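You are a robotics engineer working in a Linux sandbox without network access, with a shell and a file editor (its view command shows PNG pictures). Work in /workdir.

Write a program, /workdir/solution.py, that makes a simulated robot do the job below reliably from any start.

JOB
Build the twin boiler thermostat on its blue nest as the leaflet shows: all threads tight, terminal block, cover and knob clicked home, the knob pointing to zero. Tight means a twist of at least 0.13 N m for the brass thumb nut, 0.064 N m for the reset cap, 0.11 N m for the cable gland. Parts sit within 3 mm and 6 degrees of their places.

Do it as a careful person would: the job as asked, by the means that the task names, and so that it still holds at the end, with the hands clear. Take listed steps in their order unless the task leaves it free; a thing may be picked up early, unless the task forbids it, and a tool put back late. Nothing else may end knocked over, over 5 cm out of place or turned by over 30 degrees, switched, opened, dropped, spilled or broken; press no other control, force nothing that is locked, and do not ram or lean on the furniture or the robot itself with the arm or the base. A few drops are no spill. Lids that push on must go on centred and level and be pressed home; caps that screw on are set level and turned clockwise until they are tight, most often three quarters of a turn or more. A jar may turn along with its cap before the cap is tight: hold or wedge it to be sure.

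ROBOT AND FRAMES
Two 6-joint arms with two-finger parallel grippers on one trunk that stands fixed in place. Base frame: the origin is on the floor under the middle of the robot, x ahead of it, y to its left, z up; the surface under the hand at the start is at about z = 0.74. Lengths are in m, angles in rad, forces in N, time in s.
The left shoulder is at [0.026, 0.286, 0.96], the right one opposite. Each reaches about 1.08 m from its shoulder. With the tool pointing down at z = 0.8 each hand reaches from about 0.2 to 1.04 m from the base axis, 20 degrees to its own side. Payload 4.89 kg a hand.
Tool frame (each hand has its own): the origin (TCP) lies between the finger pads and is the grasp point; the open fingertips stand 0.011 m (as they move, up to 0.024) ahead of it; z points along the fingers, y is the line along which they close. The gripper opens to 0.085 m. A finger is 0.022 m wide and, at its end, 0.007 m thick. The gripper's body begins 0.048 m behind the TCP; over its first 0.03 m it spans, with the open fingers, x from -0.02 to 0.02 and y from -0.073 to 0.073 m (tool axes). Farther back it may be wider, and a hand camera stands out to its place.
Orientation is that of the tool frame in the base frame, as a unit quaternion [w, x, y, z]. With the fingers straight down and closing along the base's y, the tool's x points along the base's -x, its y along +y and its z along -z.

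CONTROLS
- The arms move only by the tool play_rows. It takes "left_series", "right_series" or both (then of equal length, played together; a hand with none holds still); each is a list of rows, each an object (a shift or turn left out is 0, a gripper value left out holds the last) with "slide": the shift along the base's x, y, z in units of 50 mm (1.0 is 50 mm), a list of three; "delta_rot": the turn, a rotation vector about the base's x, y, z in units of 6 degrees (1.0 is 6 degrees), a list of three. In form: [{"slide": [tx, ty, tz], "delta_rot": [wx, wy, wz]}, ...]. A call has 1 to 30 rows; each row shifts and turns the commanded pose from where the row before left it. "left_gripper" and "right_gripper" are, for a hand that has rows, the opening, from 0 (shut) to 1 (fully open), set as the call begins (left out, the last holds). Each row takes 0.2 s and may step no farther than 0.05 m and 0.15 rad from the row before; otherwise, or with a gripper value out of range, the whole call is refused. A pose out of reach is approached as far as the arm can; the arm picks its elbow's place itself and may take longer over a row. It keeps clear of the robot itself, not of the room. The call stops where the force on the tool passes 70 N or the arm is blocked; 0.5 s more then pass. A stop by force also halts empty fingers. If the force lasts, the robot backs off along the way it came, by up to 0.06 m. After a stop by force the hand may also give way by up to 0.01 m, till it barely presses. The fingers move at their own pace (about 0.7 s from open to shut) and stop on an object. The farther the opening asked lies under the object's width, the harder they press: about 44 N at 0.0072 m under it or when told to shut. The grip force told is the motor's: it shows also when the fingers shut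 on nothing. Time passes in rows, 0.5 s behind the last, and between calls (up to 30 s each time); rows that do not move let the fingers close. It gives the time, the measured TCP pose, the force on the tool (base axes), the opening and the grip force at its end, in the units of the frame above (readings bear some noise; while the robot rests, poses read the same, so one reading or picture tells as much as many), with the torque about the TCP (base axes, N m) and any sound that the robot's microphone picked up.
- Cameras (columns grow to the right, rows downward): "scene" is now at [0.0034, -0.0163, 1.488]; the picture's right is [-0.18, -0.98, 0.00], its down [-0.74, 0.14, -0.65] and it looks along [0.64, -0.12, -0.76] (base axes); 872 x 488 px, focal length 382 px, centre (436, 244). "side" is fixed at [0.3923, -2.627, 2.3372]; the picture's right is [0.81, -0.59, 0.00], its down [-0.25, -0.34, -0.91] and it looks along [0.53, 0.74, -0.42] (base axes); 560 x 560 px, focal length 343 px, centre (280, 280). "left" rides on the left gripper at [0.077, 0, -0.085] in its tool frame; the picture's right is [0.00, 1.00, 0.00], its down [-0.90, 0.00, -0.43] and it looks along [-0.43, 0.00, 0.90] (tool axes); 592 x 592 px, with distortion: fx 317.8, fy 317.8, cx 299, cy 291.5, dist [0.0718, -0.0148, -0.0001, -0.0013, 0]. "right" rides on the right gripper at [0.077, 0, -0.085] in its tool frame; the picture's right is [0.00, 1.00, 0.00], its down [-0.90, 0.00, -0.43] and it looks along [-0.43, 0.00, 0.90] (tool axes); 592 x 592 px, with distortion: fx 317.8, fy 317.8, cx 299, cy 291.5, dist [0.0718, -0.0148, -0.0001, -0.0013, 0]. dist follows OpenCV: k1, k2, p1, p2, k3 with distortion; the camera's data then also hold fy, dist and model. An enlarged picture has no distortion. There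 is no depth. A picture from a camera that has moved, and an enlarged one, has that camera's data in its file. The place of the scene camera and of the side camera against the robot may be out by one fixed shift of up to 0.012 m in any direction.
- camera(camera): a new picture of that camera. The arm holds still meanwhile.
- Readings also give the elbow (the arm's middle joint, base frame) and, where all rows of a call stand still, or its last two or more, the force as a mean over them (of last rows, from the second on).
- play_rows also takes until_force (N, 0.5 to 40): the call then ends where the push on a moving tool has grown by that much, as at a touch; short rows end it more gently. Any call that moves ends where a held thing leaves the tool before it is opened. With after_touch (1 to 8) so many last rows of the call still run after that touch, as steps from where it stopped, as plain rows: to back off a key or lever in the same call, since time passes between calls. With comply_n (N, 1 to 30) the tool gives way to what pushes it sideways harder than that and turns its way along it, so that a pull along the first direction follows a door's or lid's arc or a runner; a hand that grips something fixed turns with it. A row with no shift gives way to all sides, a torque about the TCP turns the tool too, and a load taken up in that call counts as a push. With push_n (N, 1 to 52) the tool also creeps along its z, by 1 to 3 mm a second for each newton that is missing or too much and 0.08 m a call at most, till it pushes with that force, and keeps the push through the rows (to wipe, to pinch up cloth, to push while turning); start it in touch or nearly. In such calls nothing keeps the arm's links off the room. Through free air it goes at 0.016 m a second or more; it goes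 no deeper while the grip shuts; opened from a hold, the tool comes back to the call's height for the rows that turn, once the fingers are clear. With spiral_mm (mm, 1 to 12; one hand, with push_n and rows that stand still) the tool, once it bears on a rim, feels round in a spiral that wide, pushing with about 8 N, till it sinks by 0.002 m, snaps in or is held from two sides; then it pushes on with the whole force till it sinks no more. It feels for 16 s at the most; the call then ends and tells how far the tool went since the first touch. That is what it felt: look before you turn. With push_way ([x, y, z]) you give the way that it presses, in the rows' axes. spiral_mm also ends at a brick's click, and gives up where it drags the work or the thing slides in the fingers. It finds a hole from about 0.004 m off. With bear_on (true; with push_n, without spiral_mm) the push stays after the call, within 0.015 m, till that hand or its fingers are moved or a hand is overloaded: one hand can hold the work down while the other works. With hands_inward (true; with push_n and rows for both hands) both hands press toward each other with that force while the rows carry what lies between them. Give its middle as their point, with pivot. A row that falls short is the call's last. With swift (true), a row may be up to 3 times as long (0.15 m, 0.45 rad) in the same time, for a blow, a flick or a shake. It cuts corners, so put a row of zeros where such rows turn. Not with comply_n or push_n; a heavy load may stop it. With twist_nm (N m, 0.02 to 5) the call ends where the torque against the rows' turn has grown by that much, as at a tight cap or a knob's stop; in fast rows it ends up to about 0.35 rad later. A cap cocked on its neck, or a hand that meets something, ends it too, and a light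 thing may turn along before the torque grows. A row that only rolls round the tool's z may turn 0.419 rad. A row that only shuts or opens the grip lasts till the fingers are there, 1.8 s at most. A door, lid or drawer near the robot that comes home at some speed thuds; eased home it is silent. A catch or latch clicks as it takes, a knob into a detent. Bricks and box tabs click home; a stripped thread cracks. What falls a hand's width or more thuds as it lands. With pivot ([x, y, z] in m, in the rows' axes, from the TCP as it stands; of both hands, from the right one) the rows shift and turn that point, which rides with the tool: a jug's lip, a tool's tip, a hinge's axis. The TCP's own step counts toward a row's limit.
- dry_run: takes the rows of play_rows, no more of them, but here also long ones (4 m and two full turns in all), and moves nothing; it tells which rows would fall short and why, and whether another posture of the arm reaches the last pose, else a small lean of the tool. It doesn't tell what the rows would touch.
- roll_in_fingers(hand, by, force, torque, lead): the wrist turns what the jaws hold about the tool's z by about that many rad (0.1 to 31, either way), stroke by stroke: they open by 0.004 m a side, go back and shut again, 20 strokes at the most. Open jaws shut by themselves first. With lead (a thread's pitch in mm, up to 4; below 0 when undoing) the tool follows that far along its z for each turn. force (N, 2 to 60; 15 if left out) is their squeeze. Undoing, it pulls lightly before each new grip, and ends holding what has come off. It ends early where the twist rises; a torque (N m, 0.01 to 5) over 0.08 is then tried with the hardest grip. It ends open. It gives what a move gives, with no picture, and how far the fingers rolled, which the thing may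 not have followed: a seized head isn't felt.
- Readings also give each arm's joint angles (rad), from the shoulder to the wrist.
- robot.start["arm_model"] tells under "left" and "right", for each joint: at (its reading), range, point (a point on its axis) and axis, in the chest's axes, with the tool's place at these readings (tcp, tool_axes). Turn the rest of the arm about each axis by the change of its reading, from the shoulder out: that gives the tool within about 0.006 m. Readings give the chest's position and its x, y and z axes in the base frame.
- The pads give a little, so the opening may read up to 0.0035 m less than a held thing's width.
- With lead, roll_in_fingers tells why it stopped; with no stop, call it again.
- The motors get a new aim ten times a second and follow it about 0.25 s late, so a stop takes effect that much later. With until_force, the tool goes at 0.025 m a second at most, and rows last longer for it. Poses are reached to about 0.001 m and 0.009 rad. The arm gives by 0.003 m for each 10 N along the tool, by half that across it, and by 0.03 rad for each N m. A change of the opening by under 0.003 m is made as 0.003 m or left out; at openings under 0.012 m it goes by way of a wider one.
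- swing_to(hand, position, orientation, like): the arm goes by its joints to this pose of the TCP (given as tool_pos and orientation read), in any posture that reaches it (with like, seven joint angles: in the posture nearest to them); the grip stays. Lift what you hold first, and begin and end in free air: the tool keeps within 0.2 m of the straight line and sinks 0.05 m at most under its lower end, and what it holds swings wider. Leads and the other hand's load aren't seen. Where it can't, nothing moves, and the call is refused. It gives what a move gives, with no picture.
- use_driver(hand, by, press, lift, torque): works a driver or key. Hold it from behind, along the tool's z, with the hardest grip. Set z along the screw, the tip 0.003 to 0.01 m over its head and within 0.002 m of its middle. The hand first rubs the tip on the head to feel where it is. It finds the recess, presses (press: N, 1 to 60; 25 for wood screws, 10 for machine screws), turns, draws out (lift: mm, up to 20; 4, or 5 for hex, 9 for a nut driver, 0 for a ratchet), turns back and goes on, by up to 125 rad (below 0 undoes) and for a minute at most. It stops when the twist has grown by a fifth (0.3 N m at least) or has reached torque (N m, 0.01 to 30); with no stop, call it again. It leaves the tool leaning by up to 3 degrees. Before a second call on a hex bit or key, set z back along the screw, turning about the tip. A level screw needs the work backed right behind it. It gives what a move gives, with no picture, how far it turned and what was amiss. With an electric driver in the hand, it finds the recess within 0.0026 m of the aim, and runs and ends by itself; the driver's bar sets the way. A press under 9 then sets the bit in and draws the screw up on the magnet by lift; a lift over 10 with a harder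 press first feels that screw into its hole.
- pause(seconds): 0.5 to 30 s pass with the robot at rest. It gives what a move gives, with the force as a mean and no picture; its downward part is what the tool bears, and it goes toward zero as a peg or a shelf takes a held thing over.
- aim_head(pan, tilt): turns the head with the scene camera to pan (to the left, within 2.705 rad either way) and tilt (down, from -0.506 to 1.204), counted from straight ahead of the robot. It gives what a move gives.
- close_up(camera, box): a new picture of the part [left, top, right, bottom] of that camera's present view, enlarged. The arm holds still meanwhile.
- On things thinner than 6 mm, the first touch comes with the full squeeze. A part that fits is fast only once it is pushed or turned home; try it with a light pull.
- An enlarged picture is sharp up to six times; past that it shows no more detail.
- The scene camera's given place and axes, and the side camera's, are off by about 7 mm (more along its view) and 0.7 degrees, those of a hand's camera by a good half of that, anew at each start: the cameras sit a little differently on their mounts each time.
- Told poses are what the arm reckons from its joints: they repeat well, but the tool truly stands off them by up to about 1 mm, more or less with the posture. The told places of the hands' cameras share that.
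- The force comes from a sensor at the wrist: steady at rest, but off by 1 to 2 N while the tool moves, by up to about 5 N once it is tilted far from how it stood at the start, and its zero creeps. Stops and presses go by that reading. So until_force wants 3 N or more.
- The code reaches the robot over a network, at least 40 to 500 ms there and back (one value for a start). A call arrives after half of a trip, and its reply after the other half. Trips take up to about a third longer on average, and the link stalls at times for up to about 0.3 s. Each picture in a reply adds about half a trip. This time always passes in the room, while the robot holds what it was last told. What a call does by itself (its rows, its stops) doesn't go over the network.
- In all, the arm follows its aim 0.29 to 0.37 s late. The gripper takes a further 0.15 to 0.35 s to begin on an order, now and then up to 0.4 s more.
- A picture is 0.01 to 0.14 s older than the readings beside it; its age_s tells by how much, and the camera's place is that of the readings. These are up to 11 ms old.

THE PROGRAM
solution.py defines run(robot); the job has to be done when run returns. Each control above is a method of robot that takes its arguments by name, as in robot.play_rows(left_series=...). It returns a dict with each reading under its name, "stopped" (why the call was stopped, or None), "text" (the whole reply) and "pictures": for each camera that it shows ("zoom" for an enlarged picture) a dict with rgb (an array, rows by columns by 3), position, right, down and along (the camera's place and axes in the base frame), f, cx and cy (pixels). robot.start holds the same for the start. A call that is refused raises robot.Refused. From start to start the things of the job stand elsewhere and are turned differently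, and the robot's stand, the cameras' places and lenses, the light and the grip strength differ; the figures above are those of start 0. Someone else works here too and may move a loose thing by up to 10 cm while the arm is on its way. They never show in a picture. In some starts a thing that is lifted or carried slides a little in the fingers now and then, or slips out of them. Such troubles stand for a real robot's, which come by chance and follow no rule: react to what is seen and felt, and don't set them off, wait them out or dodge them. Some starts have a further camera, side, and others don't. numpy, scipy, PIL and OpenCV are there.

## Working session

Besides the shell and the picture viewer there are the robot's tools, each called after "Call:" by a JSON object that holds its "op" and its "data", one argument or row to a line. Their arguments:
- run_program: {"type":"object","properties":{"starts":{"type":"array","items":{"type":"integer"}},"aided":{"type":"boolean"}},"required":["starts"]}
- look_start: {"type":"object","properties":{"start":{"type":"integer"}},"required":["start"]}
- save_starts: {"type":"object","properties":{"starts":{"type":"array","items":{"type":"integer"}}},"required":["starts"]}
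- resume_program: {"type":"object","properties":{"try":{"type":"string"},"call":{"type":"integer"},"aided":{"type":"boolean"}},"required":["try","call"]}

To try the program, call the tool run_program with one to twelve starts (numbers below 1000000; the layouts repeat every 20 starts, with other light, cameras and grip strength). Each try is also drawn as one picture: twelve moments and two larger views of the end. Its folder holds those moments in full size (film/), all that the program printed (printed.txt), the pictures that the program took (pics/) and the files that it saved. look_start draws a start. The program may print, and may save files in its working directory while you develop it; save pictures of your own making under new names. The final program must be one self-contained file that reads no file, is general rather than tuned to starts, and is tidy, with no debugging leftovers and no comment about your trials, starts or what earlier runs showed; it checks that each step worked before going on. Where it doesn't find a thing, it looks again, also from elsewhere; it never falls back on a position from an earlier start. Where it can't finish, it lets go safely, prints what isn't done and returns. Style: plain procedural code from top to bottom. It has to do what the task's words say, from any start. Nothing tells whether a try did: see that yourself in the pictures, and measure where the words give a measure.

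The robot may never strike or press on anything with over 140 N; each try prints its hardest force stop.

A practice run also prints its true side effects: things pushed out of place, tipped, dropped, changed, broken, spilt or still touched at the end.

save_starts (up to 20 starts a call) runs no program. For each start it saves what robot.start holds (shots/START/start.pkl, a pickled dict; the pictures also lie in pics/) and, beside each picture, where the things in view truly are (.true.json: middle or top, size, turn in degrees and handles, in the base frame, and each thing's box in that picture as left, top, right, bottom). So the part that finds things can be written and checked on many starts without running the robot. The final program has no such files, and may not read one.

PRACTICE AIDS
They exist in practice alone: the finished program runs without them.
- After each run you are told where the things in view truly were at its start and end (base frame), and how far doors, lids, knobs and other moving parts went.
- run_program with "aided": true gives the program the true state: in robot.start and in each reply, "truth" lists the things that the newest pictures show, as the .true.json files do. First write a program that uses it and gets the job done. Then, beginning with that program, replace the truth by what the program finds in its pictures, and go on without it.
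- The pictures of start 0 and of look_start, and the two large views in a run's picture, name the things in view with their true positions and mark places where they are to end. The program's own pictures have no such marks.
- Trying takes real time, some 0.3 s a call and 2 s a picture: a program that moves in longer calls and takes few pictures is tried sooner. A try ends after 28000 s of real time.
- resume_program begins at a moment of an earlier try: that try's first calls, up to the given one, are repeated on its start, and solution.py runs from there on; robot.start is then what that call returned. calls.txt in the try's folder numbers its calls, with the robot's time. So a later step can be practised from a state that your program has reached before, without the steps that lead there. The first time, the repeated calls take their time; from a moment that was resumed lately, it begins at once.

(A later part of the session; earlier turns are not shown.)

```bash
cd /workdir; cat src/10_geometry.py src/20_models.py src/25_kinds.py
```

```text
import cv2
import numpy as np
from functools import lru_cache
from itertools import product
from scipy.spatial import cKDTree
from scipy.spatial.transform import Rotation
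from types import SimpleNamespace

# ---------------------------------------------------------------- rigid motions

MM = 0.001
UP = np.array([0.0, 0.0, 1.0])


def unit(v):
    v = np.asarray(v, float)
    return v / np.maximum(np.linalg.norm(v, axis=-1, keepdims=True), 1e-12)


def turn(rotvec):
    return cv2.Rodrigues(np.asarray(rotvec, float))[0]


def rotvec(rot):
    return Rotation.from_matrix(rot).as_rotvec()


def frame(rot=None, pos=(0, 0, 0)):
    pose = np.eye(4)
    if rot is not None:
        pose[:3, :3] = rot
    pose[:3, 3] = pos
    return pose


def at(x=0.0, y=0.0, z=0.0, yaw=0.0):
    """A pose from millimetres and a turn about z."""
    return frame(turn([0, 0, yaw]), (x * MM, y * MM, z * MM))


def inverse(pose):
    return frame(pose[:3, :3].T, -pose[:3, :3].T @ pose[:3, 3])


def apply(pose, points):
    return np.asarray(points) @ pose[:3, :3].T + pose[:3, 3]


def shifted(pose, shift):
    return frame(pose[:3, :3], pose[:3, 3] + shift)


def twist(x):
    return frame(turn(x[3:6]), x[:3])


def angle(a, b):
    return float(np.arccos(np.clip(unit(a) @ unit(b), -1, 1)))


def aligning(a, b):
    """The least rotation that takes direction a to direction b."""
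    axis = np.cross(a, b)
    if np.linalg.norm(axis) < 1e-9:
        axis = np.cross(a, [0.6, 0.8, 0.0]) if abs(unit(a)[2]) > 0.5 else np.cross(a, UP)
    return turn(unit(axis) * angle(a, b))


# ---------------------------------------------------------------- shapes
# A shape is a union of stacks; a stack is a pile of convex polygons (given in mm).


def stack(rings, colour, solid=True):
    return SimpleNamespace(rings=np.array(rings, float) * MM, colour=colour, solid=solid)


def box(x0, x1, y0, y1, z0, z1, colour, bevel=0.0):
    def ring(z, inset):
        a, b, c, d = x0 + inset, x1 - inset, y0 + inset, y1 - inset
        if not bevel:
            return [(a, c, z), (b, c, z), (b, d, z), (a, d, z)]
        e = bevel - 0.6 * inset
        return [(a, c + e, z), (a + e, c, z), (b - e, c, z), (b, c + e, z),
                (b, d - e, z), (b - e, d, z), (a + e, d, z), (a, d - e, z)]
    levels = [(z0, bevel), (z0 + bevel, 0), (z1 - bevel, 0), (z1, bevel)] if bevel else [(z0, 0), (z1, 0)]
    return stack([ring(*level) for level in levels], colour)


def lathe(x, y, profile, colour, sides=None, solid=True):
    """A turned body from (radius, height) pairs; with sides, a prism with its corners at that radius."""
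    n = sides or (12 if max(r for r, _ in profile) < 4.9 else 24)
    grow = 1.0 if sides else 1.0 + (np.pi / n) ** 2 / 4
    steps = np.arange(n) * 2 * np.pi / n
    return stack([[(x + grow * r * np.cos(a), y + grow * r * np.sin(a), z) for a in steps] for r, z in profile],
                 colour, solid)


def rod(x, y, radius, z0, z1, colour, sides=None):
    return lathe(x, y, [(radius, z0), (radius, z1)], colour, sides)


def bore(x, y, radius, z0, z1):
    return lathe(x, y, [(radius, z0), (radius, z1)], None, solid=False)


def stack_normals(rings):
    following = np.roll(rings, -1, axis=1)
    return unit(np.cross(following[1:] - rings[:-1], rings[1:] - following[:-1]))


def stack_edges(part):
    """Ends of each edge and the normals of the two faces that meet in it."""
    rings, sides = part.rings, stack_normals(part.rings) * (1 if part.solid else -1)
    cap = np.tile(UP, (1, rings.shape[1], 1))
    faces = np.concatenate([-cap, sides, cap])
    edges = np.stack([rings, np.roll(rings, -1, axis=1), faces[:-1], faces[1:]], axis=2).reshape(-1, 4, 3)
    if not part.solid:
        return edges
    ribs = np.stack([rings[:-1], rings[1:], np.roll(sides, 1, axis=1), sides], axis=2).reshape(-1, 4, 3)
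    return np.concatenate([edges, ribs])


def stack_slabs(part):
    """The stack's convex layers as (bounding planes, corners, colour)."""
    slabs = []
    for low, high, normals in zip(part.rings, part.rings[1:], stack_normals(part.rings)):
        if high[0, 2] - low[0, 2] > 0.05 * MM:
            planes = np.tile([0.0, 0.0, 1.0, -high[0, 2]], (26, 1))
            planes[1] = [0.0, 0.0, -1.0, low[0, 2]]
            planes[2:2 + len(low)] = np.column_stack([normals, -np.sum(normals * low, axis=1)])
            slabs.append((planes, np.concatenate([low, high]), part.colour))
    return slabs


def stack_skin(part, step, rng):
    """Points strewn evenly over the stack's surface, with their normals."""
    rings = np.concatenate([np.broadcast_to(part.rings[:1].mean(axis=1), part.rings[:1].shape), part.rings,
                            np.broadcast_to(part.rings[-1:].mean(axis=1), part.rings[:1].shape)])
    following = np.roll(rings, -1, axis=1)
    corners = np.concatenate([np.stack([rings[:-1], following[:-1], following[1:]], axis=2),
                              np.stack([rings[:-1], following[1:], rings[1:]], axis=2)]).reshape(-1, 3, 3)
    normals = np.cross(corners[:, 1] - corners[:, 0], corners[:, 2] - corners[:, 0])
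    area = np.cumsum(np.linalg.norm(normals, axis=1) / 2)
    count = int(area[-1] / step ** 2) + 1
    chosen = np.searchsorted(area, (np.arange(count) + 0.5) * area[-1] / count)
    return np.einsum('nk,nkj->nj', rng.dirichlet([1, 1, 1], count), corners[chosen]), unit(normals[chosen])


def shape(step, *parts, crease=0.6):
    """Edge samples, surface samples and convex layers of a model, sampled every step millimetres.
    An edge counts as sharp where the cosine between its faces' normals is under crease."""
    step *= MM
    edges = np.concatenate([stack_edges(part) for part in parts])
    length = np.linalg.norm(edges[:, 1] - edges[:, 0], axis=1)
    count = np.ceil(length / step + 1e-6).astype(int)
    index = np.repeat(np.arange(len(edges)), count)
    share = np.concatenate([(np.arange(n) + 0.5) / n for n in count])[:, None]
    planes, slabs, paints = zip(*[slab for part in parts if part.solid for slab in stack_slabs(part)])
    corners = np.concatenate(slabs)
    model = SimpleNamespace(
        step=step, index=index, share=share, low=corners.min(axis=0), high=corners.max(axis=0),
        points=edges[index, 0] * (1 - share) + edges[index, 1] * share,
        tangents=unit(edges[index, 1] - edges[index, 0]), faces=edges[index, 2:], weights=(length / count / step)[index],
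        sharp=np.sum(edges[index, 2] * edges[index, 3], axis=1) < crease,
        planes=np.array(planes), slabs=slabs, paints=paints, corners=corners, templates={},
        centres=np.array([c.mean(axis=0) for c in slabs]),
        radii=np.array([np.linalg.norm(c - c.mean(axis=0), axis=1).max() for c in slabs]))
    model.middle = (model.low + model.high) / 2
    model.radius = np.linalg.norm(corners - model.middle, axis=1).max()
    rng = np.random.default_rng(0)
    skins = [(*stack_skin(part, step, rng), part.colour) for part in parts if part.solid]
    skin, normals = np.concatenate([s[0] for s in skins]), np.concatenate([s[1] for s in skins])
    colours = np.concatenate([[s[2]] * len(s[0]) for s in skins])
    keep = clearance(model, skin + 0.2 * MM * normals, MM) > 0
    for part in parts:
        if not part.solid:
            low, high = part.rings[0].mean(axis=0), part.rings[-1].mean(axis=0)
            wide = np.linalg.norm(part.rings[0, 0] - low)
            keep &= (np.linalg.norm(skin[:, :2] - low[:2], axis=1) > wide) | (skin[:, 2] < low[2] - 0.1 * MM) \
                | (skin[:, 2] > high[2] + 0.1 * MM)
    model.skin, model.normals, model.colours = skin[keep], normals[keep], colours[keep]
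    model.cloud = np.concatenate([model.skin, model.points[model.sharp]])
    return model


def squared_distances(a, b):
    return np.sum(a * a, axis=1)[:, None] - 2 * a @ b.T + np.sum(b * b, axis=1)


def clearance(model, points, limit):
    """Distance of each point from the model, negative inside, at most limit."""
    result = np.full(len(points), limit, float)
    near = np.flatnonzero(np.all((points > model.low - limit) & (points < model.high + limit), axis=1))
    for some in np.array_split(near, len(near) // 2000 + 1):
        i, s = np.nonzero(squared_distances(points[some], model.centres) < (model.radii + limit) ** 2)
        planes = model.planes[s]
        depth = np.einsum('nkj,nj->nk', planes[..., :3], points[some[i]]) + planes[..., 3]
        np.minimum.at(result, some[i], depth.max(axis=1))
    return result


def hidden(model, points, eye, shrink=0.3 * MM):
    """Which points the model hides from the eye; all in the model's frame."""
    way = points - eye
    far = np.linalg.norm(way, axis=1)
    way /= far[:, None]
    centres = model.centres - eye
    along = way @ centres.T
    i, s = np.nonzero((np.sum(centres ** 2, axis=1) - along ** 2 < model.radii ** 2)
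                      & (along - model.radii < far[:, None]))
    outside = (model.planes[..., :3] @ eye + model.planes[..., 3] + shrink)[s]
    slope = np.einsum('nkj,nj->nk', model.planes[s, :, :3], way[i]) + 1e-12
    crossing = -outside / slope
    enter = np.where(slope < 0, crossing, 0).max(axis=1)
    leave = np.where(slope > 0, crossing, far[i, None]).min(axis=1)
    result = np.zeros(len(points), bool)
    result[i[enter < np.minimum(leave, far[i])]] = True
    return result


# ---------------------------------------------------------------- fixtures and parts, in millimetres


def peg(x, y, radius, z0, z1, colour):
    return lathe(x, y, [(radius, z0), (radius, z1 - radius), (radius / 2, z1)], colour)


def bolts(z, *places):
    return [part for x, y in places for part in (rod(x, y, 5, z, z + 0.8, 'steel'), rod(x, y, 3.9, z + 0.8, z + 3.6, 'steel'))]


def wedge(depth, height):
    return stack([[(-212, y, z), (212, y, z), (212, depth - y, z), (-212, depth - y, z)]
                  for y, z in ((0, 0), (0.53 * height, height))], 'paper')


def rest_block(inner, outer):
    return shape(2, box(-inner, inner, -7, 7, 0, 2.5, 'cream'), *bolts(2.5, (8 - inner, 0), (inner - 8, 0)),
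                 *[box(a, b, -18, 18, 0, 10, 'cream', 0.8) for a, b in ((-outer, -inner), (inner, outer))])


NEST = shape(2.5, box(-108.1, 108.1, -38.5, 38.5, 0, 8.2, 'blue', 0.8), box(-85.9, -62.1, -25.8, 25.8, 7, 72, 'blue', 0.8),
             box(38.1, 81.8, -25.8, 25.8, 7, 72, 'blue', 0.8), peg(-76, 17, 2.45, 72, 81, 'steel'),
             peg(50, -18, 2.45, 72, 81, 'steel'), *bolts(8, (-100, -28), (-100, 28), (100, -28), (100, 28)))
RACK = shape(2.5, box(-70, 70, -20.1, 20.1, 60.3, 72, 'cream'), bore(-35, 0, 4.8, 60.3, 72), bore(35, 0, 4.8, 60.3, 72),
             box(-70, -62, -20.1, 20.1, 0, 60.3, 'cream'), box(62, 70, -20.1, 20.1, 0, 60.3, 'cream'),
             box(-84, -70, -9, 9, 0, 2.6, 'steel'), box(70, 84, -9, 9, 0, 2.6, 'steel'), *bolts(2.6, (-78, 0), (78, 0)))
PIN_CUPS = shape(2, box(-18.2, 18.2, -50.2, 50.2, 0, 2.5, 'cream'), *[rod(0, y, 8.85, 2.5, 25, 'cream') for y in (-25, 25)],
                 *[bore(0, y, 2.85, 10, 25) for y in (-25, 25)], *bolts(2.5, (0, -43), (0, 43)))
GLAND_RING = shape(1.5, box(-13.2, 13.2, -26.2, 26.2, 0, 2.3, 'cream'), rod(0, 0, 10.8, 2.3, 10.7, 'cream'),
                   bore(0, 0, 6.1, 2.3, 10.7), *bolts(2.3, (0, -19), (0, 19)))
SPRING_PEGS = shape(2, box(-50.2, 50.2, -14.2, 14.2, 0, 2.8, 'cream'), *[peg(x, 0, 1.8, 2.8, 9.5, 'steel') for x in (-25, 25)],
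                    *bolts(2.8, (-42, 0), (42, 0)))
LEAFLET = shape(6, wedge(280, 262))
LEAFLET_FOOT = shape(4, wedge(40, 25), box(-240, 240, -25, 30, -1, 0, 'bench'))
LEAFLET_ROOM = shape(12, box(-230, 290, 200, 300, 0, 130, 'paper'), box(-230, 290, 250, 400, 0, 300, 'paper'))
BACK_PANEL = shape(12, box(-640, 640, 485, 500, 0, 700, 'cream'))
BENCH_FRONT = -0.21
WHOLE_BENCH = np.array([-0.62, BENCH_FRONT]), np.array([0.62, 0.4])
FIXTURES = {'nest': (NEST, at()), 'rack': (RACK, at(-235, 80)), 'pin cups': (PIN_CUPS, at(-385, -50)),
            'gland ring': (GLAND_RING, at(325, -125)), 'spring pegs': (SPRING_PEGS, at(215, -30)),
            'bridge rest': (rest_block(36, 44), at(10, -125)), 'chassis rest': (rest_block(56, 64), at(-235, -125))}

SWITCHES, POSTS = (-36, 12), (-72, 48)
CHASSIS = shape(
    2, box(-88, 88, -29, 29, 0, 4, 'steel'), bore(-76, 17, 2.7, 0, 4), bore(50, -18, 2.7, 0, 4),
    *[part for x in SWITCHES for part in (rod(x, 0, 9.4, 4, 7, 'steel'), bore(x, 0, 6.2, 6.8, 7))],
    *[rod(x + dx, y, 3.1, 4, 19.5, 'steel') for x in SWITCHES for dx in (-16, 16) for y in (-18, 18)],
    *[peg(x + dx, 18, 1.9, 19.5, 33.8, 'steel') for x in SWITCHES for dx in (-16, 16)],
    *[part for x in POSTS for part in (rod(x, 0, 3.85, 4, 54.2, 'steel'), peg(x, 0, 2.5, 54.2, 66, 'brass'))],
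    *[box(x - 0.8, x + 0.8, -15, 15, 4, 5, 'steel') for x in (61.4, 80.6)],
    *[box(x - 5, x + 5, y - 1.2, y + 1.2, 4, 8.5, 'steel') for x in (-64, 64) for y in (-24.8, 24.8)],
    *[box(x - 1.2, x + 1.2, -8, 8, 4, 8.5, 'steel') for x in (-83.8, 83.8)])
SENSOR = shape(1.5, lathe(0, 0, [(1.5, -0.2), (3.25, 2.1), (3.25, 38.8), (1.15, 42.7), (1.15, 58.6)], 'copper'),
               lathe(0, 0, [(2.4, 58.6), (4, 61.1), (4, 65.5)], 'brass'), lathe(0, 0, [(17, 65.5), (18, 66.5), (18, 72.6), (17, 73.6)], 'steel'),
               lathe(0, 0, [(13.5, 73.6), (12, 73.9)], 'steel'), rod(0, 0, 3.8, 73.9, 75.7, 'steel'), crease=0.75)
DECK = shape(1.5, box(-22, 22, -24, 24, 0, 10, 'cream'), bore(0, 0, 2.9, 0, 10),
             *[part for s in (-1, 1) for part in (bore(16 * s, 18, 2.3, 0, 10), rod(16 * s, 0, 3.5, 10, 18.2, 'cream'),
                                                  box(11 * s - 3, 11 * s + 3, -22, -11, 10, 10.8, 'brass'),
                                                  rod(11 * s, -16.5, 2.5, 10.8, 11.4, 'dark'))],
             peg(-16, 0, 1.93, 18.2, 26, 'steel'), peg(16, 0, 1.93, 18.2, 31, 'green'))
PIN = shape(0.8, lathe(0, 0, [(1.2, 0), (2.45, 1.9), (2.45, 13.1)], 'red'), rod(0, 0, 5.8, 13.1, 20.8, 'red'))
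BLADE = shape(1, box(-22, 22, -8.5, 8.5, 0, 1.3, 'copper'), box(-22, 22, -8.5, -7.1, 1.3, 8.2, 'copper'),
              box(-22, 22, 7.1, 8.5, 1.3, 8.2, 'copper'), rod(0, 0, 2.7, 1.3, 2.6, 'steel'),
              bore(-16, 0, 2.8, 0, 1.3), bore(16, 0, 2.8, 0, 1.3))
SPRING = shape(0.8, rod(0, 0, 4.8, 0, 13.3, 'green'), bore(0, 0, 3.65, 0, 13.3))
TERMINAL = shape(1.2, box(-8, 8, -20, 20, 0, 15.6, 'blue', 1), *[rod(0, y, 3.3, 15.6, 16.2, 'dark') for y in (-15, -5, 5, 15)])
BRIDGE = shape(1.5, box(-70, 70, -15.6, 15.6, 0, 2.2, 'steel'), bore(-60, 0, 2.95, 0, 2.2), bore(60, 0, 2.95, 0, 2.2),
               box(-40, 40, -15.6, -13.6, 2.2, 8.3, 'steel'), box(-40, 40, 13.6, 15.6, 2.2, 8.3, 'steel'),
               rod(-24, 0, 5.85, 2.2, 7.8, 'brass', 6), peg(-24, 0, 2.9, 7.8, 37, 'brass'),
               rod(24, 0, 5.85, 2.2, 7.8, 'steel', 6), peg(24, 0, 2.85, 7.8, 30, 'red'))
NUT = shape(1, lathe(0, 0, [(8.7, 0), (9.9, 2), (9.9, 9), (9.5, 10.5)], 'brass'), bore(0, 0, 2.87, 0, 10.5))
COVER = shape(2.5, box(-88, 88, -29, 29, 69, 71.2, 'grey'), box(-88, 88, -29, -27, 0, 69, 'grey'), box(-88, 88, 27, 29, 0, 69, 'grey'),
              box(-88, -86, -27, 27, 0, 69, 'grey'), box(86, 88, -27, 27, 0, 69, 'grey'),
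              rod(-36, 0, 15, 71.2, 73.6, 'grey'), bore(-36, 0, 4.3, 69, 73.6), rod(12, 0, 6.4, 71.2, 77, 'grey'),
              bore(12, 0, 4, 69, 77), rod(65, 0, 10.8, 71.2, 73.3, 'grey'), bore(65, 0, 5.9, 69, 73.3))
GLAND = shape(1, lathe(0, 0, [(4.4, 0), (5.4, 1.5), (5.4, 6)], 'white'), rod(0, 0, 12.6, 6, 11, 'white', 6),
              rod(0, 0, 8.9, 11, 14, 'white'), lathe(0, 0, [(11.4, 14), (11.4, 24.3), (8.5, 29.1)], 'white'),
              bore(0, 0, 4.4, 24.3, 29.1))
CAP = shape(1, rod(0, 0, 10.4, 0, 15.4, 'red'))
BEZEL = shape(1.2, rod(0, 0, 22, 0, 7.2, 'steel'), bore(0, 0, 15.5, 0, 7.2))
KNOB = shape(1.2, rod(0, 0, 14.15, 0, 20.9, 'dark'), box(1.9, 15, -1.3, 1.3, 20.7, 21.4, 'white'),
             box(13.5, 15, -1.3, 1.3, 1, 20.7, 'white'))


# ---------------------------------------------------------------- what is known about each kind of part


def tilted(degrees):
    """The direction, in a round part's frame, that points up when it leans by so much."""
    return np.sin(np.radians(degrees)), 0, np.cos(np.radians(degrees))


def pinch(width, x0, x1, z0, z1, aims=(0,), place=np.eye(4), makeshift=False):
    """Two faces that the pads can press on, across the y of place; aims are places along its x.
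    A makeshift one only serves to get a part out of an awkward place."""
    x, z = np.meshgrid(np.linspace(x0, x1, int((x1 - x0) / 2) + 1), np.linspace(z0, z1, int(z1 - z0) + 2))
    return SimpleNamespace(width=width, patch=np.column_stack([x.ravel(), 0 * x.ravel(), z.ravel()]), aims=aims, place=place,
                           makeshift=makeshift)


def kind_of(name, model, turns, mark, pinches, rests=((0, 0, 1),), lean=0.0, flips=(), stands=((0, 0, 1),), holders=()):
    """turns: in how many ways it is the same about its z. mark: colour, size and places of what gives it away in a picture.
    rests, lean: how it is likely to lie. flips: turns that look much alike. stands, holders: where it can be put down."""
    colour, size, *points = mark
    return SimpleNamespace(name=name, model=model, round=turns == ROUND, mark=(colour, size * MM, np.array(points) * MM),
                           turns=np.array([at(yaw=2 * np.pi * i / turns) for i in range(turns)]), pinches=pinches, grasps=None,
                           rests=unit(rests), lean=lean, flips=np.radians([(0, 0, 0), *flips]), stands=stands, holders=holders)


ROUND, END_FOR_END = 24, [(0, 0, 180)]
ACROSS, UPRIGHT_OR_SIDE = at(yaw=np.pi / 2), [(0, 0, 1), (1, 0, 0)]
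OVER_THE_RIM = [frame(turn([side * np.pi / 2, 0, 0]), (0, 0, 35.6 * MM)) for side in (-1, 1)]
KINDS = {kind.name: kind for kind in (
    kind_of('terminal', TERMINAL, 2, ('blue', 14, (0, 0, 8)), [pinch(40, -7, 7, 1, 14.6), pinch(16, -19, 19, 1, 14.6, place=ACROSS)],
            stands=UPRIGHT_OR_SIDE),
    kind_of('cap', CAP, ROUND, ('red', 16, (0, 0, 8)), [pinch(20.8, 0, 0, 0, 15)], stands=UPRIGHT_OR_SIDE),
    kind_of('blade', BLADE, 2, ('copper', 14, (0, 0, 3)), [pinch(17, -22, 22, 0, 8.2, (0, -12, 12)), pinch(44, -8, 8, 0, 8.2, place=ACROSS)],
            stands=[(0, 0, 1), (0, 1, 0)]),
    kind_of('pin', PIN, ROUND, ('red', 9, (0, 0, 16)), [pinch(11.6, 0, 0, 13.1, 20.8)], stands=[tilted(76)],
            holders=[('pin cups', at(0, y, 11.9)) for y in (-25, 25)]),
    kind_of('spring', SPRING, ROUND, ('green', 8, (0, 0, 7)), [pinch(9.6, 0, 0, 0, 13.3)],
            holders=[('spring pegs', at(x, 0, 2.8)) for x in (-25, 25)]),
    kind_of('nut', NUT, ROUND, ('brass', 14, (0, 0, 5)), [pinch(19.7, 0, 0, 1.5, 10.2)], stands=UPRIGHT_OR_SIDE),
    kind_of('chassis', CHASSIS, 1, ('brass', 5, (48, 0, 60)),
            [pinch(42.2, -20, -4, 4, 19.5, [-12]), pinch(7.7, 0, 0, 25, 54, place=at(48) @ ACROSS, makeshift=True)],
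            lean=0.3, flips=END_FOR_END),
    kind_of('bridge', BRIDGE, 1, ('red', 6, (24, 0, 19)),
            [pinch(31.2, -40, 40, 0, 8.3, (0, -15, 15, -30, 30)), pinch(5.8, 0, 0, 10, 34, place=at(-24) @ ACROSS, makeshift=True)],
            lean=0.6, flips=END_FOR_END),
    kind_of('cover', COVER, 1, ('grey', 45, (-40, 0, 36), (0, 0, 36), (40, 0, 36)),
            [pinch(58, -88, 88, 0, 71, (0, -30, 30, -55, 55)), *[pinch(71.2, -88, 88, 16, 29, (0, -30, 30), place) for place in OVER_THE_RIM]],
            rests=[(0, 1, 0), (0, -1, 0), (0, 0, 1)], flips=[(0, 0, 180), (180, 0, 0), (0, 180, 0)],
            stands=[(0, 0, 1), (1, 0, 0), (-1, 0, 0), (0, 1, 0), (0, -1, 0)]),
    kind_of('deck', DECK, 1, ('cream', 25, (0, 0, 7)), [pinch(48, -22, 22, 0, 10, (0, -10, 10)), pinch(44, -24, 24, 0, 10, (0, -10, 10), ACROSS)],
            lean=0.4, flips=END_FOR_END, stands=[(0, 0, 1), (0, 1, 0)]),
    kind_of('sensor', SENSOR, ROUND, ('copper', 5, (0, 0, 10), (0, 0, 21), (0, 0, 32)),
            [pinch(36, 0, 0, 66.5, 72.6), pinch(6.5, 0, 0, 18, 39, makeshift=True)],
            rests=[tilted(77)], lean=1.5, stands=[tilted(76.5)], holders=[('rack', at(x, 0, 6.5)) for x in (-35, 35)]),
    kind_of('gland', GLAND, ROUND, ('white', 18, (0, 0, 17)), [pinch(22.8, 0, 0, 14, 24.3)], rests=[tilted(91)], lean=0.7,
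            flips=[(0, 0, 20), (0, 0, 40)], stands=[tilted(91), (0, 0, 1)], holders=[('gland ring', at(0, 0, 4.7))]),
    kind_of('knob', KNOB, 1, ('dark', 22, (0, 0, 10)), [pinch(28.3, 0, 0, 0, 20.5, place=at(yaw=yaw)) for yaw in (0, -0.6, 0.6)],
            stands=[(0, 0, 1), (1, 0, 0), (-1, 0, 0)]),
    kind_of('bezel', BEZEL, ROUND, (None, 10, (0, 0, 4)), [pinch(44, 0, 0, 0, 7.2)]))}

# The leaflet's steps: the kind of part and its seat in the frame of the chassis, which lies on the nest's towers.
ON_NEST = at(0, 0, 72)
STEPS = [('chassis', at()),
         *[('sensor', at(x, 0, -58.5)) for x in SWITCHES],
         *[('deck', at(x, 0, 19.5)) for x in SWITCHES],
         *[('pin', at(x, 0, 17.3)) for x in SWITCHES],
         *[('blade', at(x, 0, 38)) for x in SWITCHES],
         *[('spring', at(x + 16, 0, 39.5)) for x in SWITCHES],
         ('terminal', at(71, 0, 4)),
         ('bridge', at(-12, 0, 54.2)),
         *[('nut', at(x, 0, 57.8)) for x in POSTS],
         ('cover', at(0, 0, 4)),
         ('gland', at(65, 0, 71.3)),
         ('cap', at(12, 0, 75.2)),
         ('bezel', at(-36, 0, 75.2)),
         ('knob', at(-36, 0, 77.6, np.pi))]

# Threads: turns, pitch (mm) and the twist that counts as tight (N m). Clicks: how high (mm) the part stands before it is pressed.
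THREADS = {'nut': (6, 0.8, 0.13), 'gland': (3, 1.2, 0.11), 'cap': (3, 1.0, 0.064)}
CLICKS = {'terminal': 2.6, 'cover': 0.6, 'knob': 2.8}
```

```bash
cd /workdir; cat src/30_edges.py src/40_arm.py
```

```text
# ---------------------------------------------------------------- fitting models to the edges in pictures


def make_view(picture, camera):
    told = frame(np.column_stack([picture['right'], picture['down'], picture['along']]), picture['position'])
    return SimpleNamespace(rgb=picture['rgb'], f=picture['f'], centre=np.array([picture['cx'], picture['cy']]) - 0.5,
                           told=told, camera=camera, blockers=[], cache={}, whole=None)


def eye_pose(view):
    return view.told @ MOUNT_ERROR[view.camera]


def pixels(view, local):
    """Pixel places of points given in the camera's frame."""
    return view.centre + view.f * local[..., :2] / np.maximum(local[..., 2:], 1e-3)


def inside(view, uv, margin=2.0):
    return np.all((uv > margin) & (uv < np.array(view.rgb.shape[1::-1]) - 1 - margin), axis=-1)


def lookup(image, uv):
    return cv2.remap(image, np.ascontiguousarray(uv, np.float32), None, cv2.INTER_LINEAR,
                     borderMode=cv2.BORDER_REPLICATE)


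def gradients(rgb, blur):
    """Per pixel, the colour change as a structure tensor (xx - yy, 2 xy, xx + yy), in grey levels per edge."""
    soft, mean = cv2.GaussianBlur(rgb.astype(np.float32), (0, 0), blur), np.full(3, 1 / 3, np.float32)
    gain = float(np.hypot(blur, 1.0) * 2.5 / 8) ** 2 * 110 / (soft @ mean + 30)
    gx, gy = (cv2.Sobel(soft, cv2.CV_32F, i, 1 - i) for i in (1, 0))
    xx, yy, xy = (a * b @ mean * gain for a, b in ((gx, gx), (gy, gy), (gx, gy)))
    return cv2.merge([xx - yy, 2 * xy, xx + yy])


def gradients_at(view, blur, uv):
    """The gradients at these pixel places, worked out on the piece of the picture that holds them."""
    left, top = np.maximum(uv.min(axis=(0, 1)) - 3 * blur - 2, 0).astype(int)
    right, bottom = (uv.max(axis=(0, 1)) + 3 * blur + 4).astype(int)
    return lookup(gradients(view.rgb[top:bottom, left:right], blur), uv - (left, top))


def screened(view, model, pose, points, others):
    """Which of the model's points are hidden by itself, by the gripper or by the other things."""
    eye, world, result = eye_pose(view)[:3, 3], apply(pose, points), np.zeros(len(points), bool)
    middle = apply(pose, model.middle) - eye
    for other, place in [(model, pose), *view.blockers, *others]:
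        centre = place[:3, :3] @ other.middle + place[:3, 3] - eye
        apart = centre - middle * min(max(centre @ middle / (middle @ middle), 0), 1)
        if apart @ apart < (other.radius + model.radius) ** 2 and not result.all():
            back = inverse(place)
            result[~result] = hidden(other, apply(back, world[~result]), apply(back, eye))
    return result


def unblocked(view, model, pose, points, others):
    """Which of the model's points lie in the picture and are hidden by nothing."""
    seen = inside(view, pixels(view, apply(inverse(eye_pose(view)) @ pose, points)))
    seen[seen] = ~screened(view, model, pose, points[seen], others)
    return seen


def facing_edges(model, eye):
    """The edge samples that are an outline or a sharp crease as seen from the eye (in the model's frame)."""
    front = np.einsum('nkj,nj->nk', model.faces, eye - model.points) > 0
    return np.flatnonzero((front[:, 0] != front[:, 1]) | (model.sharp & front[:, 0]))


def edge_normals(view, local, points, tangents):
    uv = pixels(view, apply(local, points))
    along = (pixels(view, apply(local, points + 0.1 * MM * tangents)) - uv) / (0.1 * MM)
    return uv, unit(along[:, ::-1] * [1, -1]), np.linalg.norm(along, axis=1)


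def match_edges(view, model, pose, reach, others=()):
    """For each visible edge sample, the picture's edges that lie within reach across it."""
    local = inverse(eye_pose(view)) @ pose
    chosen = facing_edges(model, inverse(local)[:3, 3])
    full = model.weights[chosen].sum()
    chosen = chosen[unblocked(view, model, pose, model.points[chosen], others)]
    if len(chosen) < 8:
        return None
    points = model.points[chosen]
    uv, normals, stretch = edge_normals(view, local, points, model.tangents[chosen])
    scale = view.f / apply(local, model.middle)[2]
    step = max(reach * scale / 12, 0.4)
    offsets = np.arange(-13, 14) * step
    tensor = gradients_at(view, 0.8 if step < 0.9 else 1.5 if step < 2 else 3.0, uv[:, None] + offsets[None, :, None] * normals[:, None])
    across = tensor[..., 0] * (normals[:, :1] ** 2 - normals[:, 1:] ** 2) + tensor[..., 1] * 2 * normals[:, :1] * normals[:, 1:]
    profile = np.sqrt(np.maximum(1.8 * across - 0.8 * tensor[..., 2], 0))
    before, middle, after = profile[:, :-2], profile[:, 1:-1], profile[:, 2:]
    peaks = np.where((middle >= before) & (middle > after), middle, 0)
    places = offsets[1:-1] + step * np.clip(0.5 * (after - before) / np.maximum(2 * middle - before - after, 1e-6), -0.5, 0.5)
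    best = np.argsort(-peaks, axis=1)[:, :4]
    peaks = np.take_along_axis(peaks, best, axis=1)
    return SimpleNamespace(
        view=view, chosen=chosen, full=full, points=points, normals=normals, scale=scale,
        targets=np.sum(uv * normals, axis=1)[:, None] + np.take_along_axis(places, best, axis=1),
        strength=peaks ** 2 / (peaks ** 2 + 12.0 ** 2) * (0.5 + 0.5 * peaks / (peaks[:, :1] + 1e-6)),
        weights=model.weights[chosen] * np.minimum(stretch / scale, 1))


def across_edges(match, local):
    return np.sum(pixels(match.view, apply(local, match.points)) * match.normals, axis=1)


def assign(match, now, width):
    """Soft assignment of samples to picture edges: the pull on each (m) and how far it is to be trusted."""
    off = (match.targets - now[:, None]) / match.scale
    liking = match.strength * np.exp(-0.5 * (off / max(width, 0.8 / match.scale)) ** 2)
    total = liking.sum(axis=1)
    return (liking * off).sum(axis=1) / (total + 1e-9), match.weights * total / (total + 0.25), liking.max(axis=1)


def solve(matches, locate, x, spread, width):
    """Gauss-Newton on x, where locate(x, match) is the model's pose in that match's camera and x is about zero +- spread."""
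    now = [across_edges(m, locate(x, m)) for m in matches]
    slopes = [np.column_stack([across_edges(m, locate(x + 1e-5 * e, m)) - base for e in np.eye(len(x))]) / (1e-5 * m.scale)
              for m, base in zip(matches, now)]
    change = np.zeros(len(x))
    for share in (1.0, 0.8, 0.65, 0.5, 0.5):
        lhs, rhs = np.diag(1 / spread ** 2), -(x + change) / spread ** 2
        for match, base, slope in zip(matches, now, slopes):
            pull, trust, _ = assign(match, base + slope @ change * match.scale, width * share)
            trust = trust * min(0.25, 40 / match.weights.sum()) / max(0.25 * MM, width * share, 1 / match.scale) ** 2
            lhs += slope.T @ (slope * trust[:, None])
            rhs += slope.T @ (pull * trust)
        change += np.linalg.solve(lhs, rhs)
    return x + change


def edge_score(matches, locate, width=0.4 * MM):
    """The share of the visible edges that the pictures bear out."""
    found = sum(m.weights @ assign(m, across_edges(m, locate(m)), width)[2] for m in matches)
    return found / max(sum(m.weights.sum() for m in matches), 0.3 * matches[0].full)


def fit_group(things, pivot, views, reach, spread, others=()):
    """The motion that brings rigidly joined things onto the pictures' edges, and how well they then agree.
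    spread holds the doubt in their given poses, along and about the pivot's axes."""
    spread, x, tails = np.asarray(spread, float), np.zeros(6), [inverse(pivot) @ pose for _, pose in things]

    def locate(values, match):
        return match.head @ twist(values) @ match.tail

    while True:
        moved, matches = [(model, pivot @ twist(x) @ tail) for (model, _), tail in zip(things, tails)], []
        for view, (i, (model, pose)) in product(views, enumerate(moved)):
            match = match_edges(view, model, pose, reach, [*others, *moved[:i], *moved[i + 1:]])
            if match:
                match.head, match.tail = inverse(eye_pose(view)) @ pivot, tails[i]
                matches.append(match)
        if not matches:
            return np.eye(4), 0.0
        x = solve(matches, locate, x, spread, reach / 2.2)
        if reach < 0.8 * MM:
            return pivot @ twist(x) @ inverse(pivot), edge_score(matches, lambda m: locate(x, m))
        reach /= 2


def fit_pose(model, pose, views, reach, spread, others=()):
    """A pose refined on the pictures' edges, and how well they bear it out."""
    motion, score = fit_group([(model, pose)], frame(pos=apply(pose, model.middle)), views, reach, spread, others)
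    return motion @ pose, score


# ---------------------------------------------------------------- the arms

SIDE = {'left': 1, 'right': -1}
UPPER_ARM, FOREARM, WRIST_OFFSET, WRIST_DROP, TOOL_LENGTH = 0.425, 0.392, 0.134, 0.1, 0.242
ARM_RADIUS, FULL_GAP = 0.06, 85.0
DOWN = np.diag([-1.0, 1.0, -1.0])
CAMERA_MOUNT = frame(turn([0, -np.radians(25.5), 0]) @ turn([0, 0, np.pi / 2]), (0.077, 0, -0.085))
MOUNT_ERROR = {'scene': np.eye(4), 'left': np.eye(4), 'right': np.eye(4)}

cell = SimpleNamespace(robot=None, reading={}, sounds=[], doubts=[], table=0.74, nest=None, fixtures={}, walls=[], parts=[],
                       held=None, working='right', looks=0,
                       drift={hand: np.zeros(3) for hand in SIDE}, offset={hand: np.zeros(3) for hand in SIDE})


def arm_base(hand):
    return np.array([0.06, 0.42 * SIDE[hand], 0.96])


def dot(a, b):
    return np.sum(a * b, axis=-1)


def posture(hand, tools):
    """For a stack of tool poses: joint angles, whether the arm gets there, and balls that cover its forearm and wrist."""
    side, x, z = SIDE[hand], tools[:, :3, 0], tools[:, :3, 2]
    wrist = tools[:, :3, 3] - TOOL_LENGTH * z - arm_base(hand)
    reach = np.hypot(wrist[:, 0], wrist[:, 1])
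    pan = np.arctan2(wrist[:, 1], wrist[:, 0]) + side * np.arcsin(np.minimum(WRIST_OFFSET / reach, 1))
    out = np.column_stack([np.cos(pan), np.sin(pan), 0 * pan])
    across = np.cross(UP, out)
    drop = unit(np.cross(z, across))
    knuckle = wrist - WRIST_DROP * drop
    bend = (dot(knuckle, out) ** 2 + knuckle[:, 2] ** 2 - UPPER_ARM ** 2 - FOREARM ** 2) / (2 * UPPER_ARM * FOREARM)
    elbow = np.arccos(np.clip(bend, -1, 1))
    lift = np.arctan2(dot(knuckle, out), knuckle[:, 2]) - np.arctan2(FOREARM * np.sin(elbow), UPPER_ARM + FOREARM * np.cos(elbow))
    pitch, lean = np.arctan2(-drop[:, 2], dot(drop, out)), np.arcsin(np.clip(dot(z, across), -1, 1))
    roll = np.arctan2(dot(np.cross(-drop, x), z), -dot(drop, x))
    able = (bend < 0.975) & (elbow < 2.76) & (reach > 0.25) & (np.abs(roll) < 2.9) & (np.abs(lean) < 1.15) & (np.abs(pitch) < 1.35)
    forearm = out * np.sin(lift + elbow)[:, None] + UP * np.cos(lift + elbow)[:, None]
    balls = [wrist + k * z for k in (-0.01, 0.04, 0.08)] + [knuckle + k * side * across for k in (0, 0.06, 0.135)] \
        + [knuckle + 0.127 * side * across - k * forearm for k in (0.08, 0.16, 0.24)] + [(wrist + knuckle) / 2]
    return np.column_stack([pan, lift, elbow, pitch, lean, roll]), able, np.stack(balls, axis=1) + arm_base(hand)


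def tool_axes(joints):
    """The tool's orientations for a stack of joint angles."""
    angles = np.column_stack([joints[:, 0], joints[:, 3], joints[:, 4], -joints[:, 5]])
    return (Rotation.from_euler('ZYX', angles[:, :3]) * Rotation.from_euler('z', angles[:, 3:])).as_matrix() @ DOWN


def fingertip(gap):
    """How far the fingertips stand ahead of the tool's origin at this opening (mm)."""
    return np.sqrt(57.15 ** 2 - (gap / 2 - 6) ** 2) - 32.95


def gripper_boxes(gap, closed=None):
    """Boxes (x0, x1, y0, y1, z0, z1 in mm) over one half of the gripper, as it closes from gap to closed."""
    closed = gap if closed is None else closed
    inner, outer, tip = closed / 2, gap / 2, max(fingertip(gap), fingertip(closed))
    return np.array([[-11, 11, inner, outer + 7.5, tip - 40, tip],
                     [-8, 8, inner + 7, outer + 14, tip - 40, tip - 5.5],
                     [-15, 15, max(inner - 2, 0), outer + 23, tip - 54, tip - 36],
                     [-19.5, 19.5, max(inner - 12, 0), min(outer + 38, 74), -60, tip - 44],
                     [-15, 15, 20, min(outer + 54, 75), -60, tip - 56],
                     [-20, 20, 0, 75, -102, -48],
                     [-38, 38, 0, 38, -150, -98],
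                     [-58, -35, 0, 22, -120, -82],
                     [30, 66, 0, 12, -140, -100],
                     [64, 99, 0, 17, -122, -84]])


@lru_cache(maxsize=None)
def gripper_shape(gap, count=None):
    return shape(16, *[box(x0, x1, *sorted((s * y0, s * y1)), z0, z1, 'dark')
                       for x0, x1, y0, y1, z0, z1 in gripper_boxes(gap)[:count] for s in (-1, 1)])


def order(name, **arguments):
    """One call to the robot; its readings and sounds are kept."""
    reply = getattr(cell.robot, name)(**arguments)
    cell.reading.update(reply)
    cell.sounds.append(str(reply.get('heard', '')))
    return reply


def tool(hand):
    """The tool's pose, brought in line with the place last told for its camera."""
    w, x, y, z = cell.reading[hand + '_orientation']
    return frame(Rotation.from_quat([x, y, z, w]).as_matrix(), cell.reading[hand + '_tool_pos'] + cell.drift[hand])


def finger_gap(hand):
    return cell.reading[hand + '_finger_gap'] / MM


def play(hand, poses, gap=None, **options):
    """Take the tool through these poses, one to a row. Tells whether it got to the last."""
    poses = [tool(hand)] + list(poses)
    rows = [{'slide': ((b[:3, 3] - a[:3, 3]) / 0.05).tolist(),
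             'delta_rot': (np.degrees(rotvec(b[:3, :3] @ a[:3, :3].T)) / 6).tolist()} for a, b in zip(poses, poses[1:])]
    if gap is not None:
        options[hand + '_gripper'] = float(np.clip(gap / FULL_GAP, 0, 1))
    for first in range(0, len(rows), 30):
        stopped = order('play_rows', **{hand + '_series': rows[first:first + 30]}, **options)['stopped']
        error = inverse(poses[min(first + 30, len(rows))]) @ tool(hand)
        if stopped or np.linalg.norm(error[:3, 3]) > 5 * MM or np.linalg.norm(rotvec(error[:3, :3])) > 0.06:
            return False
    return True


def line(start, goal, step=0.045):
    shift, swing = goal[:3, 3] - start[:3, 3], rotvec(goal[:3, :3] @ start[:3, :3].T)
    count = int(max(np.linalg.norm(shift) / step, np.linalg.norm(swing) / 0.14)) + 1
    return [frame(turn(swing * k) @ start[:3, :3], start[:3, 3] + shift * k) for k in np.arange(1, count + 1) / count]


def move(hand, goal, step=0.045, gap=None, **options):
    return play(hand, line(tool(hand), goal, step), gap, **options)


def set_gap(hand, gap):
    return play(hand, [tool(hand)], gap)


# ---------------------------------------------------------------- travelling over the bench

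GRID, GRID_CORNER, GRID_SIZE = 0.005, np.array([-0.2, -1.4]), np.array([400, 560])
LOWEST_FLIGHT = 0.075


def obstacles(*ignored):
    """Everything known to stand on the bench, as (model, pose) pairs."""
    loose = [(part.kind.model, part.pose) for part in cell.parts
             if part.pose is not None and part is not cell.held and not any(part is other for other in ignored)]
    return list(cell.fixtures.values()) + cell.walls + loose


def grid_index(points):
    index = np.clip(((points[..., :2] - GRID_CORNER) / GRID).astype(int), 0, GRID_SIZE - 1)
    return index[..., 0], index[..., 1]


def widened(heights, width):
    size = 2 * round(width / GRID) + 1
    return cv2.dilate(heights, cv2.getStructuringElement(cv2.MORPH_ELLIPSE, (size, size)))


def skylines(things, margin):
    """Height maps of these things: one widened by the margin for the hand, one rounded off as well for the arm's balls."""
    heights, radius = np.full(GRID_SIZE, cell.table, np.float32), margin + ARM_RADIUS
    for model, pose in things:
        points = apply(pose, model.cloud)
        np.maximum.at(heights, grid_index(points), points[:, 2])
    rounded = [widened(heights, wide * radius) - low * radius for wide, low in ((0.6, 0), (0.8, 0.2), (0.92, 0.4), (1, 0.6))]
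    return widened(heights, margin), np.max(rounded, axis=0)


def hand_points(hand, gap):
    """Points over the gripper and what it holds, in the tool's frame."""
    points = gripper_shape(round(gap)).cloud
    if cell.held is not None and cell.held.hand == hand:
        cloud = cell.held.kind.model.cloud
        points = np.concatenate([points, apply(cell.held.in_hand, cloud[::len(cloud) // 300 + 1])])
    return points


def lift_needed(hand, poses, points, maps, margin, floor):
    """How far each pose has to rise to clear the height maps by the margin and stay above the floor."""
    balls = posture(hand, poses)[2]
    world = points @ poses[:, :3, :3].transpose(0, 2, 1) + poses[:, None, :3, 3]
    for_hand = np.maximum(maps[0][grid_index(world)] + margin, floor) - world[..., 2]
    for_arm = maps[1][grid_index(balls)] + margin + ARM_RADIUS - balls[..., 2]
    return np.maximum(np.maximum(for_hand.max(axis=1), for_arm.max(axis=1)), 0)


def sweep(hand, start, goal):
    """Poses close together along a straight line, with the wrist's joints turning evenly."""
    first, last = posture(hand, np.array([start, goal]))[0]
    count = int(max(np.linalg.norm(goal[:3, 3] - start[:3, 3]) / 0.012, np.abs(last - first)[[0, 3, 4, 5]].sum() / 0.04)) + 2
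    share = np.linspace(0, 1, count)[:, None]
    poses = np.tile(np.eye(4), (count, 1, 1))
    poses[:, :3, :3] = tool_axes(first + share * (last - first))
    poses[:, :3, 3] = start[:3, 3] + share * (goal[:3, 3] - start[:3, 3])
    return poses


def arch(heights):
    """The lowest profile over these heights that has no dip."""
    return np.minimum(np.maximum.accumulate(heights), np.maximum.accumulate(heights[::-1])[::-1])


def in_rows(poses, step):
    """Thin dense poses out to rows that gather speed and slow down again."""
    turns = np.einsum('nij,nij->n', poses[1:, :3, :3], poses[:-1, :3, :3])
    effort = np.maximum(np.linalg.norm(np.diff(poses[:, :3, 3], axis=0), axis=1) / step,
                        np.arccos(np.clip((turns - 1) / 2, -1, 1)) / 0.14)
    done = np.concatenate([[0], np.cumsum(effort + 1e-9)])
    steps = np.ones(int(done[-1]) + 2)
    steps[[0, -1]] = 0.5
    rows = []
    for place in np.interp(np.cumsum(steps) / steps.sum() * done[-1], done, np.arange(len(poses))):
        index = min(int(place), len(poses) - 2)
        a, b, share = poses[index], poses[index + 1], place - index
        rows.append(frame(turn(share * rotvec(b[:3, :3] @ a[:3, :3].T)) @ a[:3, :3], a[:3, 3] + share * (b[:3, 3] - a[:3, 3])))
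    return rows


def route(hand, start, goal, gap):
    """Rows up from start, over everything on the bench, and down to goal; None if there is no way."""
    maps, points = skylines(obstacles(), 0.02), hand_points(hand, gap)
    middle = (start[:3, 3] + goal[:3, 3]) / 2
    nearer = middle - 0.15 * unit((middle - arm_base(hand)) * [1, 1, 0])
    detours = ([], [frame(start[:3, :3], goal[:3, 3])], [frame(goal[:3, :3], start[:3, 3])],
               [frame(start[:3, :3], nearer), frame(goal[:3, :3], nearer)])
    ways = []
    for detour in detours:
        stops = [start, *detour, goal]
        poses = np.concatenate([sweep(hand, a, b) for a, b in zip(stops, stops[1:])])
        poses[:, 2, 3] = arch(poses[:, 2, 3] + lift_needed(hand, poses, points, maps, 0.02, cell.table + LOWEST_FLIGHT))
        joints, able, _ = posture(hand, poses)
        if (able | (joints[:, 2] > 0.15) & (joints[:, 2] < 2.8) & (np.abs(joints[:, 5]) < 3)).all():
            rows = in_rows(np.concatenate([[start], poses, [goal]]), 0.046)
            ways.append((len(rows) + 60 * poses[:, 2, 3].max(), rows))
            if poses[:, 2, 3].max() < max(start[2, 3], goal[2, 3], cell.table + 0.15) + 0.03:
                break
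    return min(ways, key=lambda way: way[0])[1] if ways else None


def park_pose(hand):
    return frame(DOWN, (0.42, 0.62 * SIDE[hand], 1.1))


def travel(hand, goal, gap=None):
    """Bring a hand to goal through free air, with the other hand out of its way. Tells whether it got there."""
    if cell.working not in (None, hand):
        idle, cell.working = cell.working, None
        if not travel(idle, park_pose(idle)) and not travel(idle, park_pose(idle)):
            return False
    cell.working = hand
    rows = route(hand, tool(hand), goal, max(finger_gap(hand), gap or 0))
    return rows is not None and play(hand, rows, gap)


# ---------------------------------------------------------------- taking pictures


def hand_picture(hand, column, row, half):
    """An enlarged picture of the hand camera's view around this pixel."""
    half = np.clip(half, 49.5, 296)
    column, row = np.clip([column, row], half, 592 - half)
    reply = order('close_up', camera=hand, box=[float(v) for v in (column - half, row - half, column + half, row + half)])
    view = make_view(reply['pictures']['zoom'], hand)
    view.told = shifted(view.told, cell.offset[hand])
    view.tool = view.told @ inverse(CAMERA_MOUNT)
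    cell.drift[hand] = cell.drift[hand] + view.tool[:3, 3] - tool(hand)[:3, 3]
    view.blockers = [(gripper_shape(round(finger_gap(hand)), 6), view.tool)]
    if cell.held is not None and cell.held.hand == hand:
        view.blockers.append((cell.held.kind.model, view.tool @ cell.held.in_hand))
    return view


def picture_of(hand, points, margin):
    """An enlarged picture that holds these points and a margin around them."""
    local = apply(inverse(tool(hand) @ CAMERA_MOUNT @ MOUNT_ERROR[hand]), points)
    depth = np.maximum(local[:, 2:], 0.02)
    slopes = np.clip(local[:, :2] / depth, -1, 1)
    uv = (299, 291.5) + 317.8 * slopes * (1 + 0.065 * np.sum(slopes ** 2, axis=1, keepdims=True))
    low, high = (uv - 317.8 * margin / depth).min(axis=0), (uv + 317.8 * margin / depth).max(axis=0)
    return hand_picture(hand, *(low + high) / 2, (high - low).max() / 2)


def viewpoint(hand, target, distance, heading, slant):
    """The tool pose whose camera sees target from that distance, looking along heading, slant away from straight down."""
    sight = turn([0, 0, heading]) @ [np.sin(slant), 0, -np.cos(slant)]
    right = turn([0, 0, heading]) @ [0, -1, 0]
    axes = np.column_stack([right, np.cross(sight, right), sight]) @ turn([-0.26, 0, 0])
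    return frame(axes, target - distance * sight) @ inverse(CAMERA_MOUNT)


def good_viewpoint(hand, target, distance, heading, slant):
    """The first of some viewpoints near the one asked for that the arm gets to without touching anything."""
    changes = [(1, 0, 0, 0), (1, 0, -0.17, 0), (1.15, 0, -0.17, 0), (1, 0.45, -0.1, 0), (1, -0.45, -0.1, 0), (0.88, 0, -0.17, 0),
               (1, 0, -0.17, 0.08), (1, 0.45, -0.1, 0.08), (1, -0.45, -0.1, 0.08), (1.3, 0, -0.3, 0)]
    home = unit((arm_base(hand) - target) * [1, 1, 0])
    poses = np.array([viewpoint(hand, target + nearer * home, distance * scale, heading + swing, slant + tip)
                      for scale, swing, tip, nearer in changes])
    clear = lift_needed(hand, poses, hand_points(hand, FULL_GAP), skylines(obstacles(), 0.02), 0.02, cell.table + LOWEST_FLIGHT) == 0
    good = np.flatnonzero(posture(hand, poses)[1] & clear)
    return poses[good[0]] if len(good) else None
```

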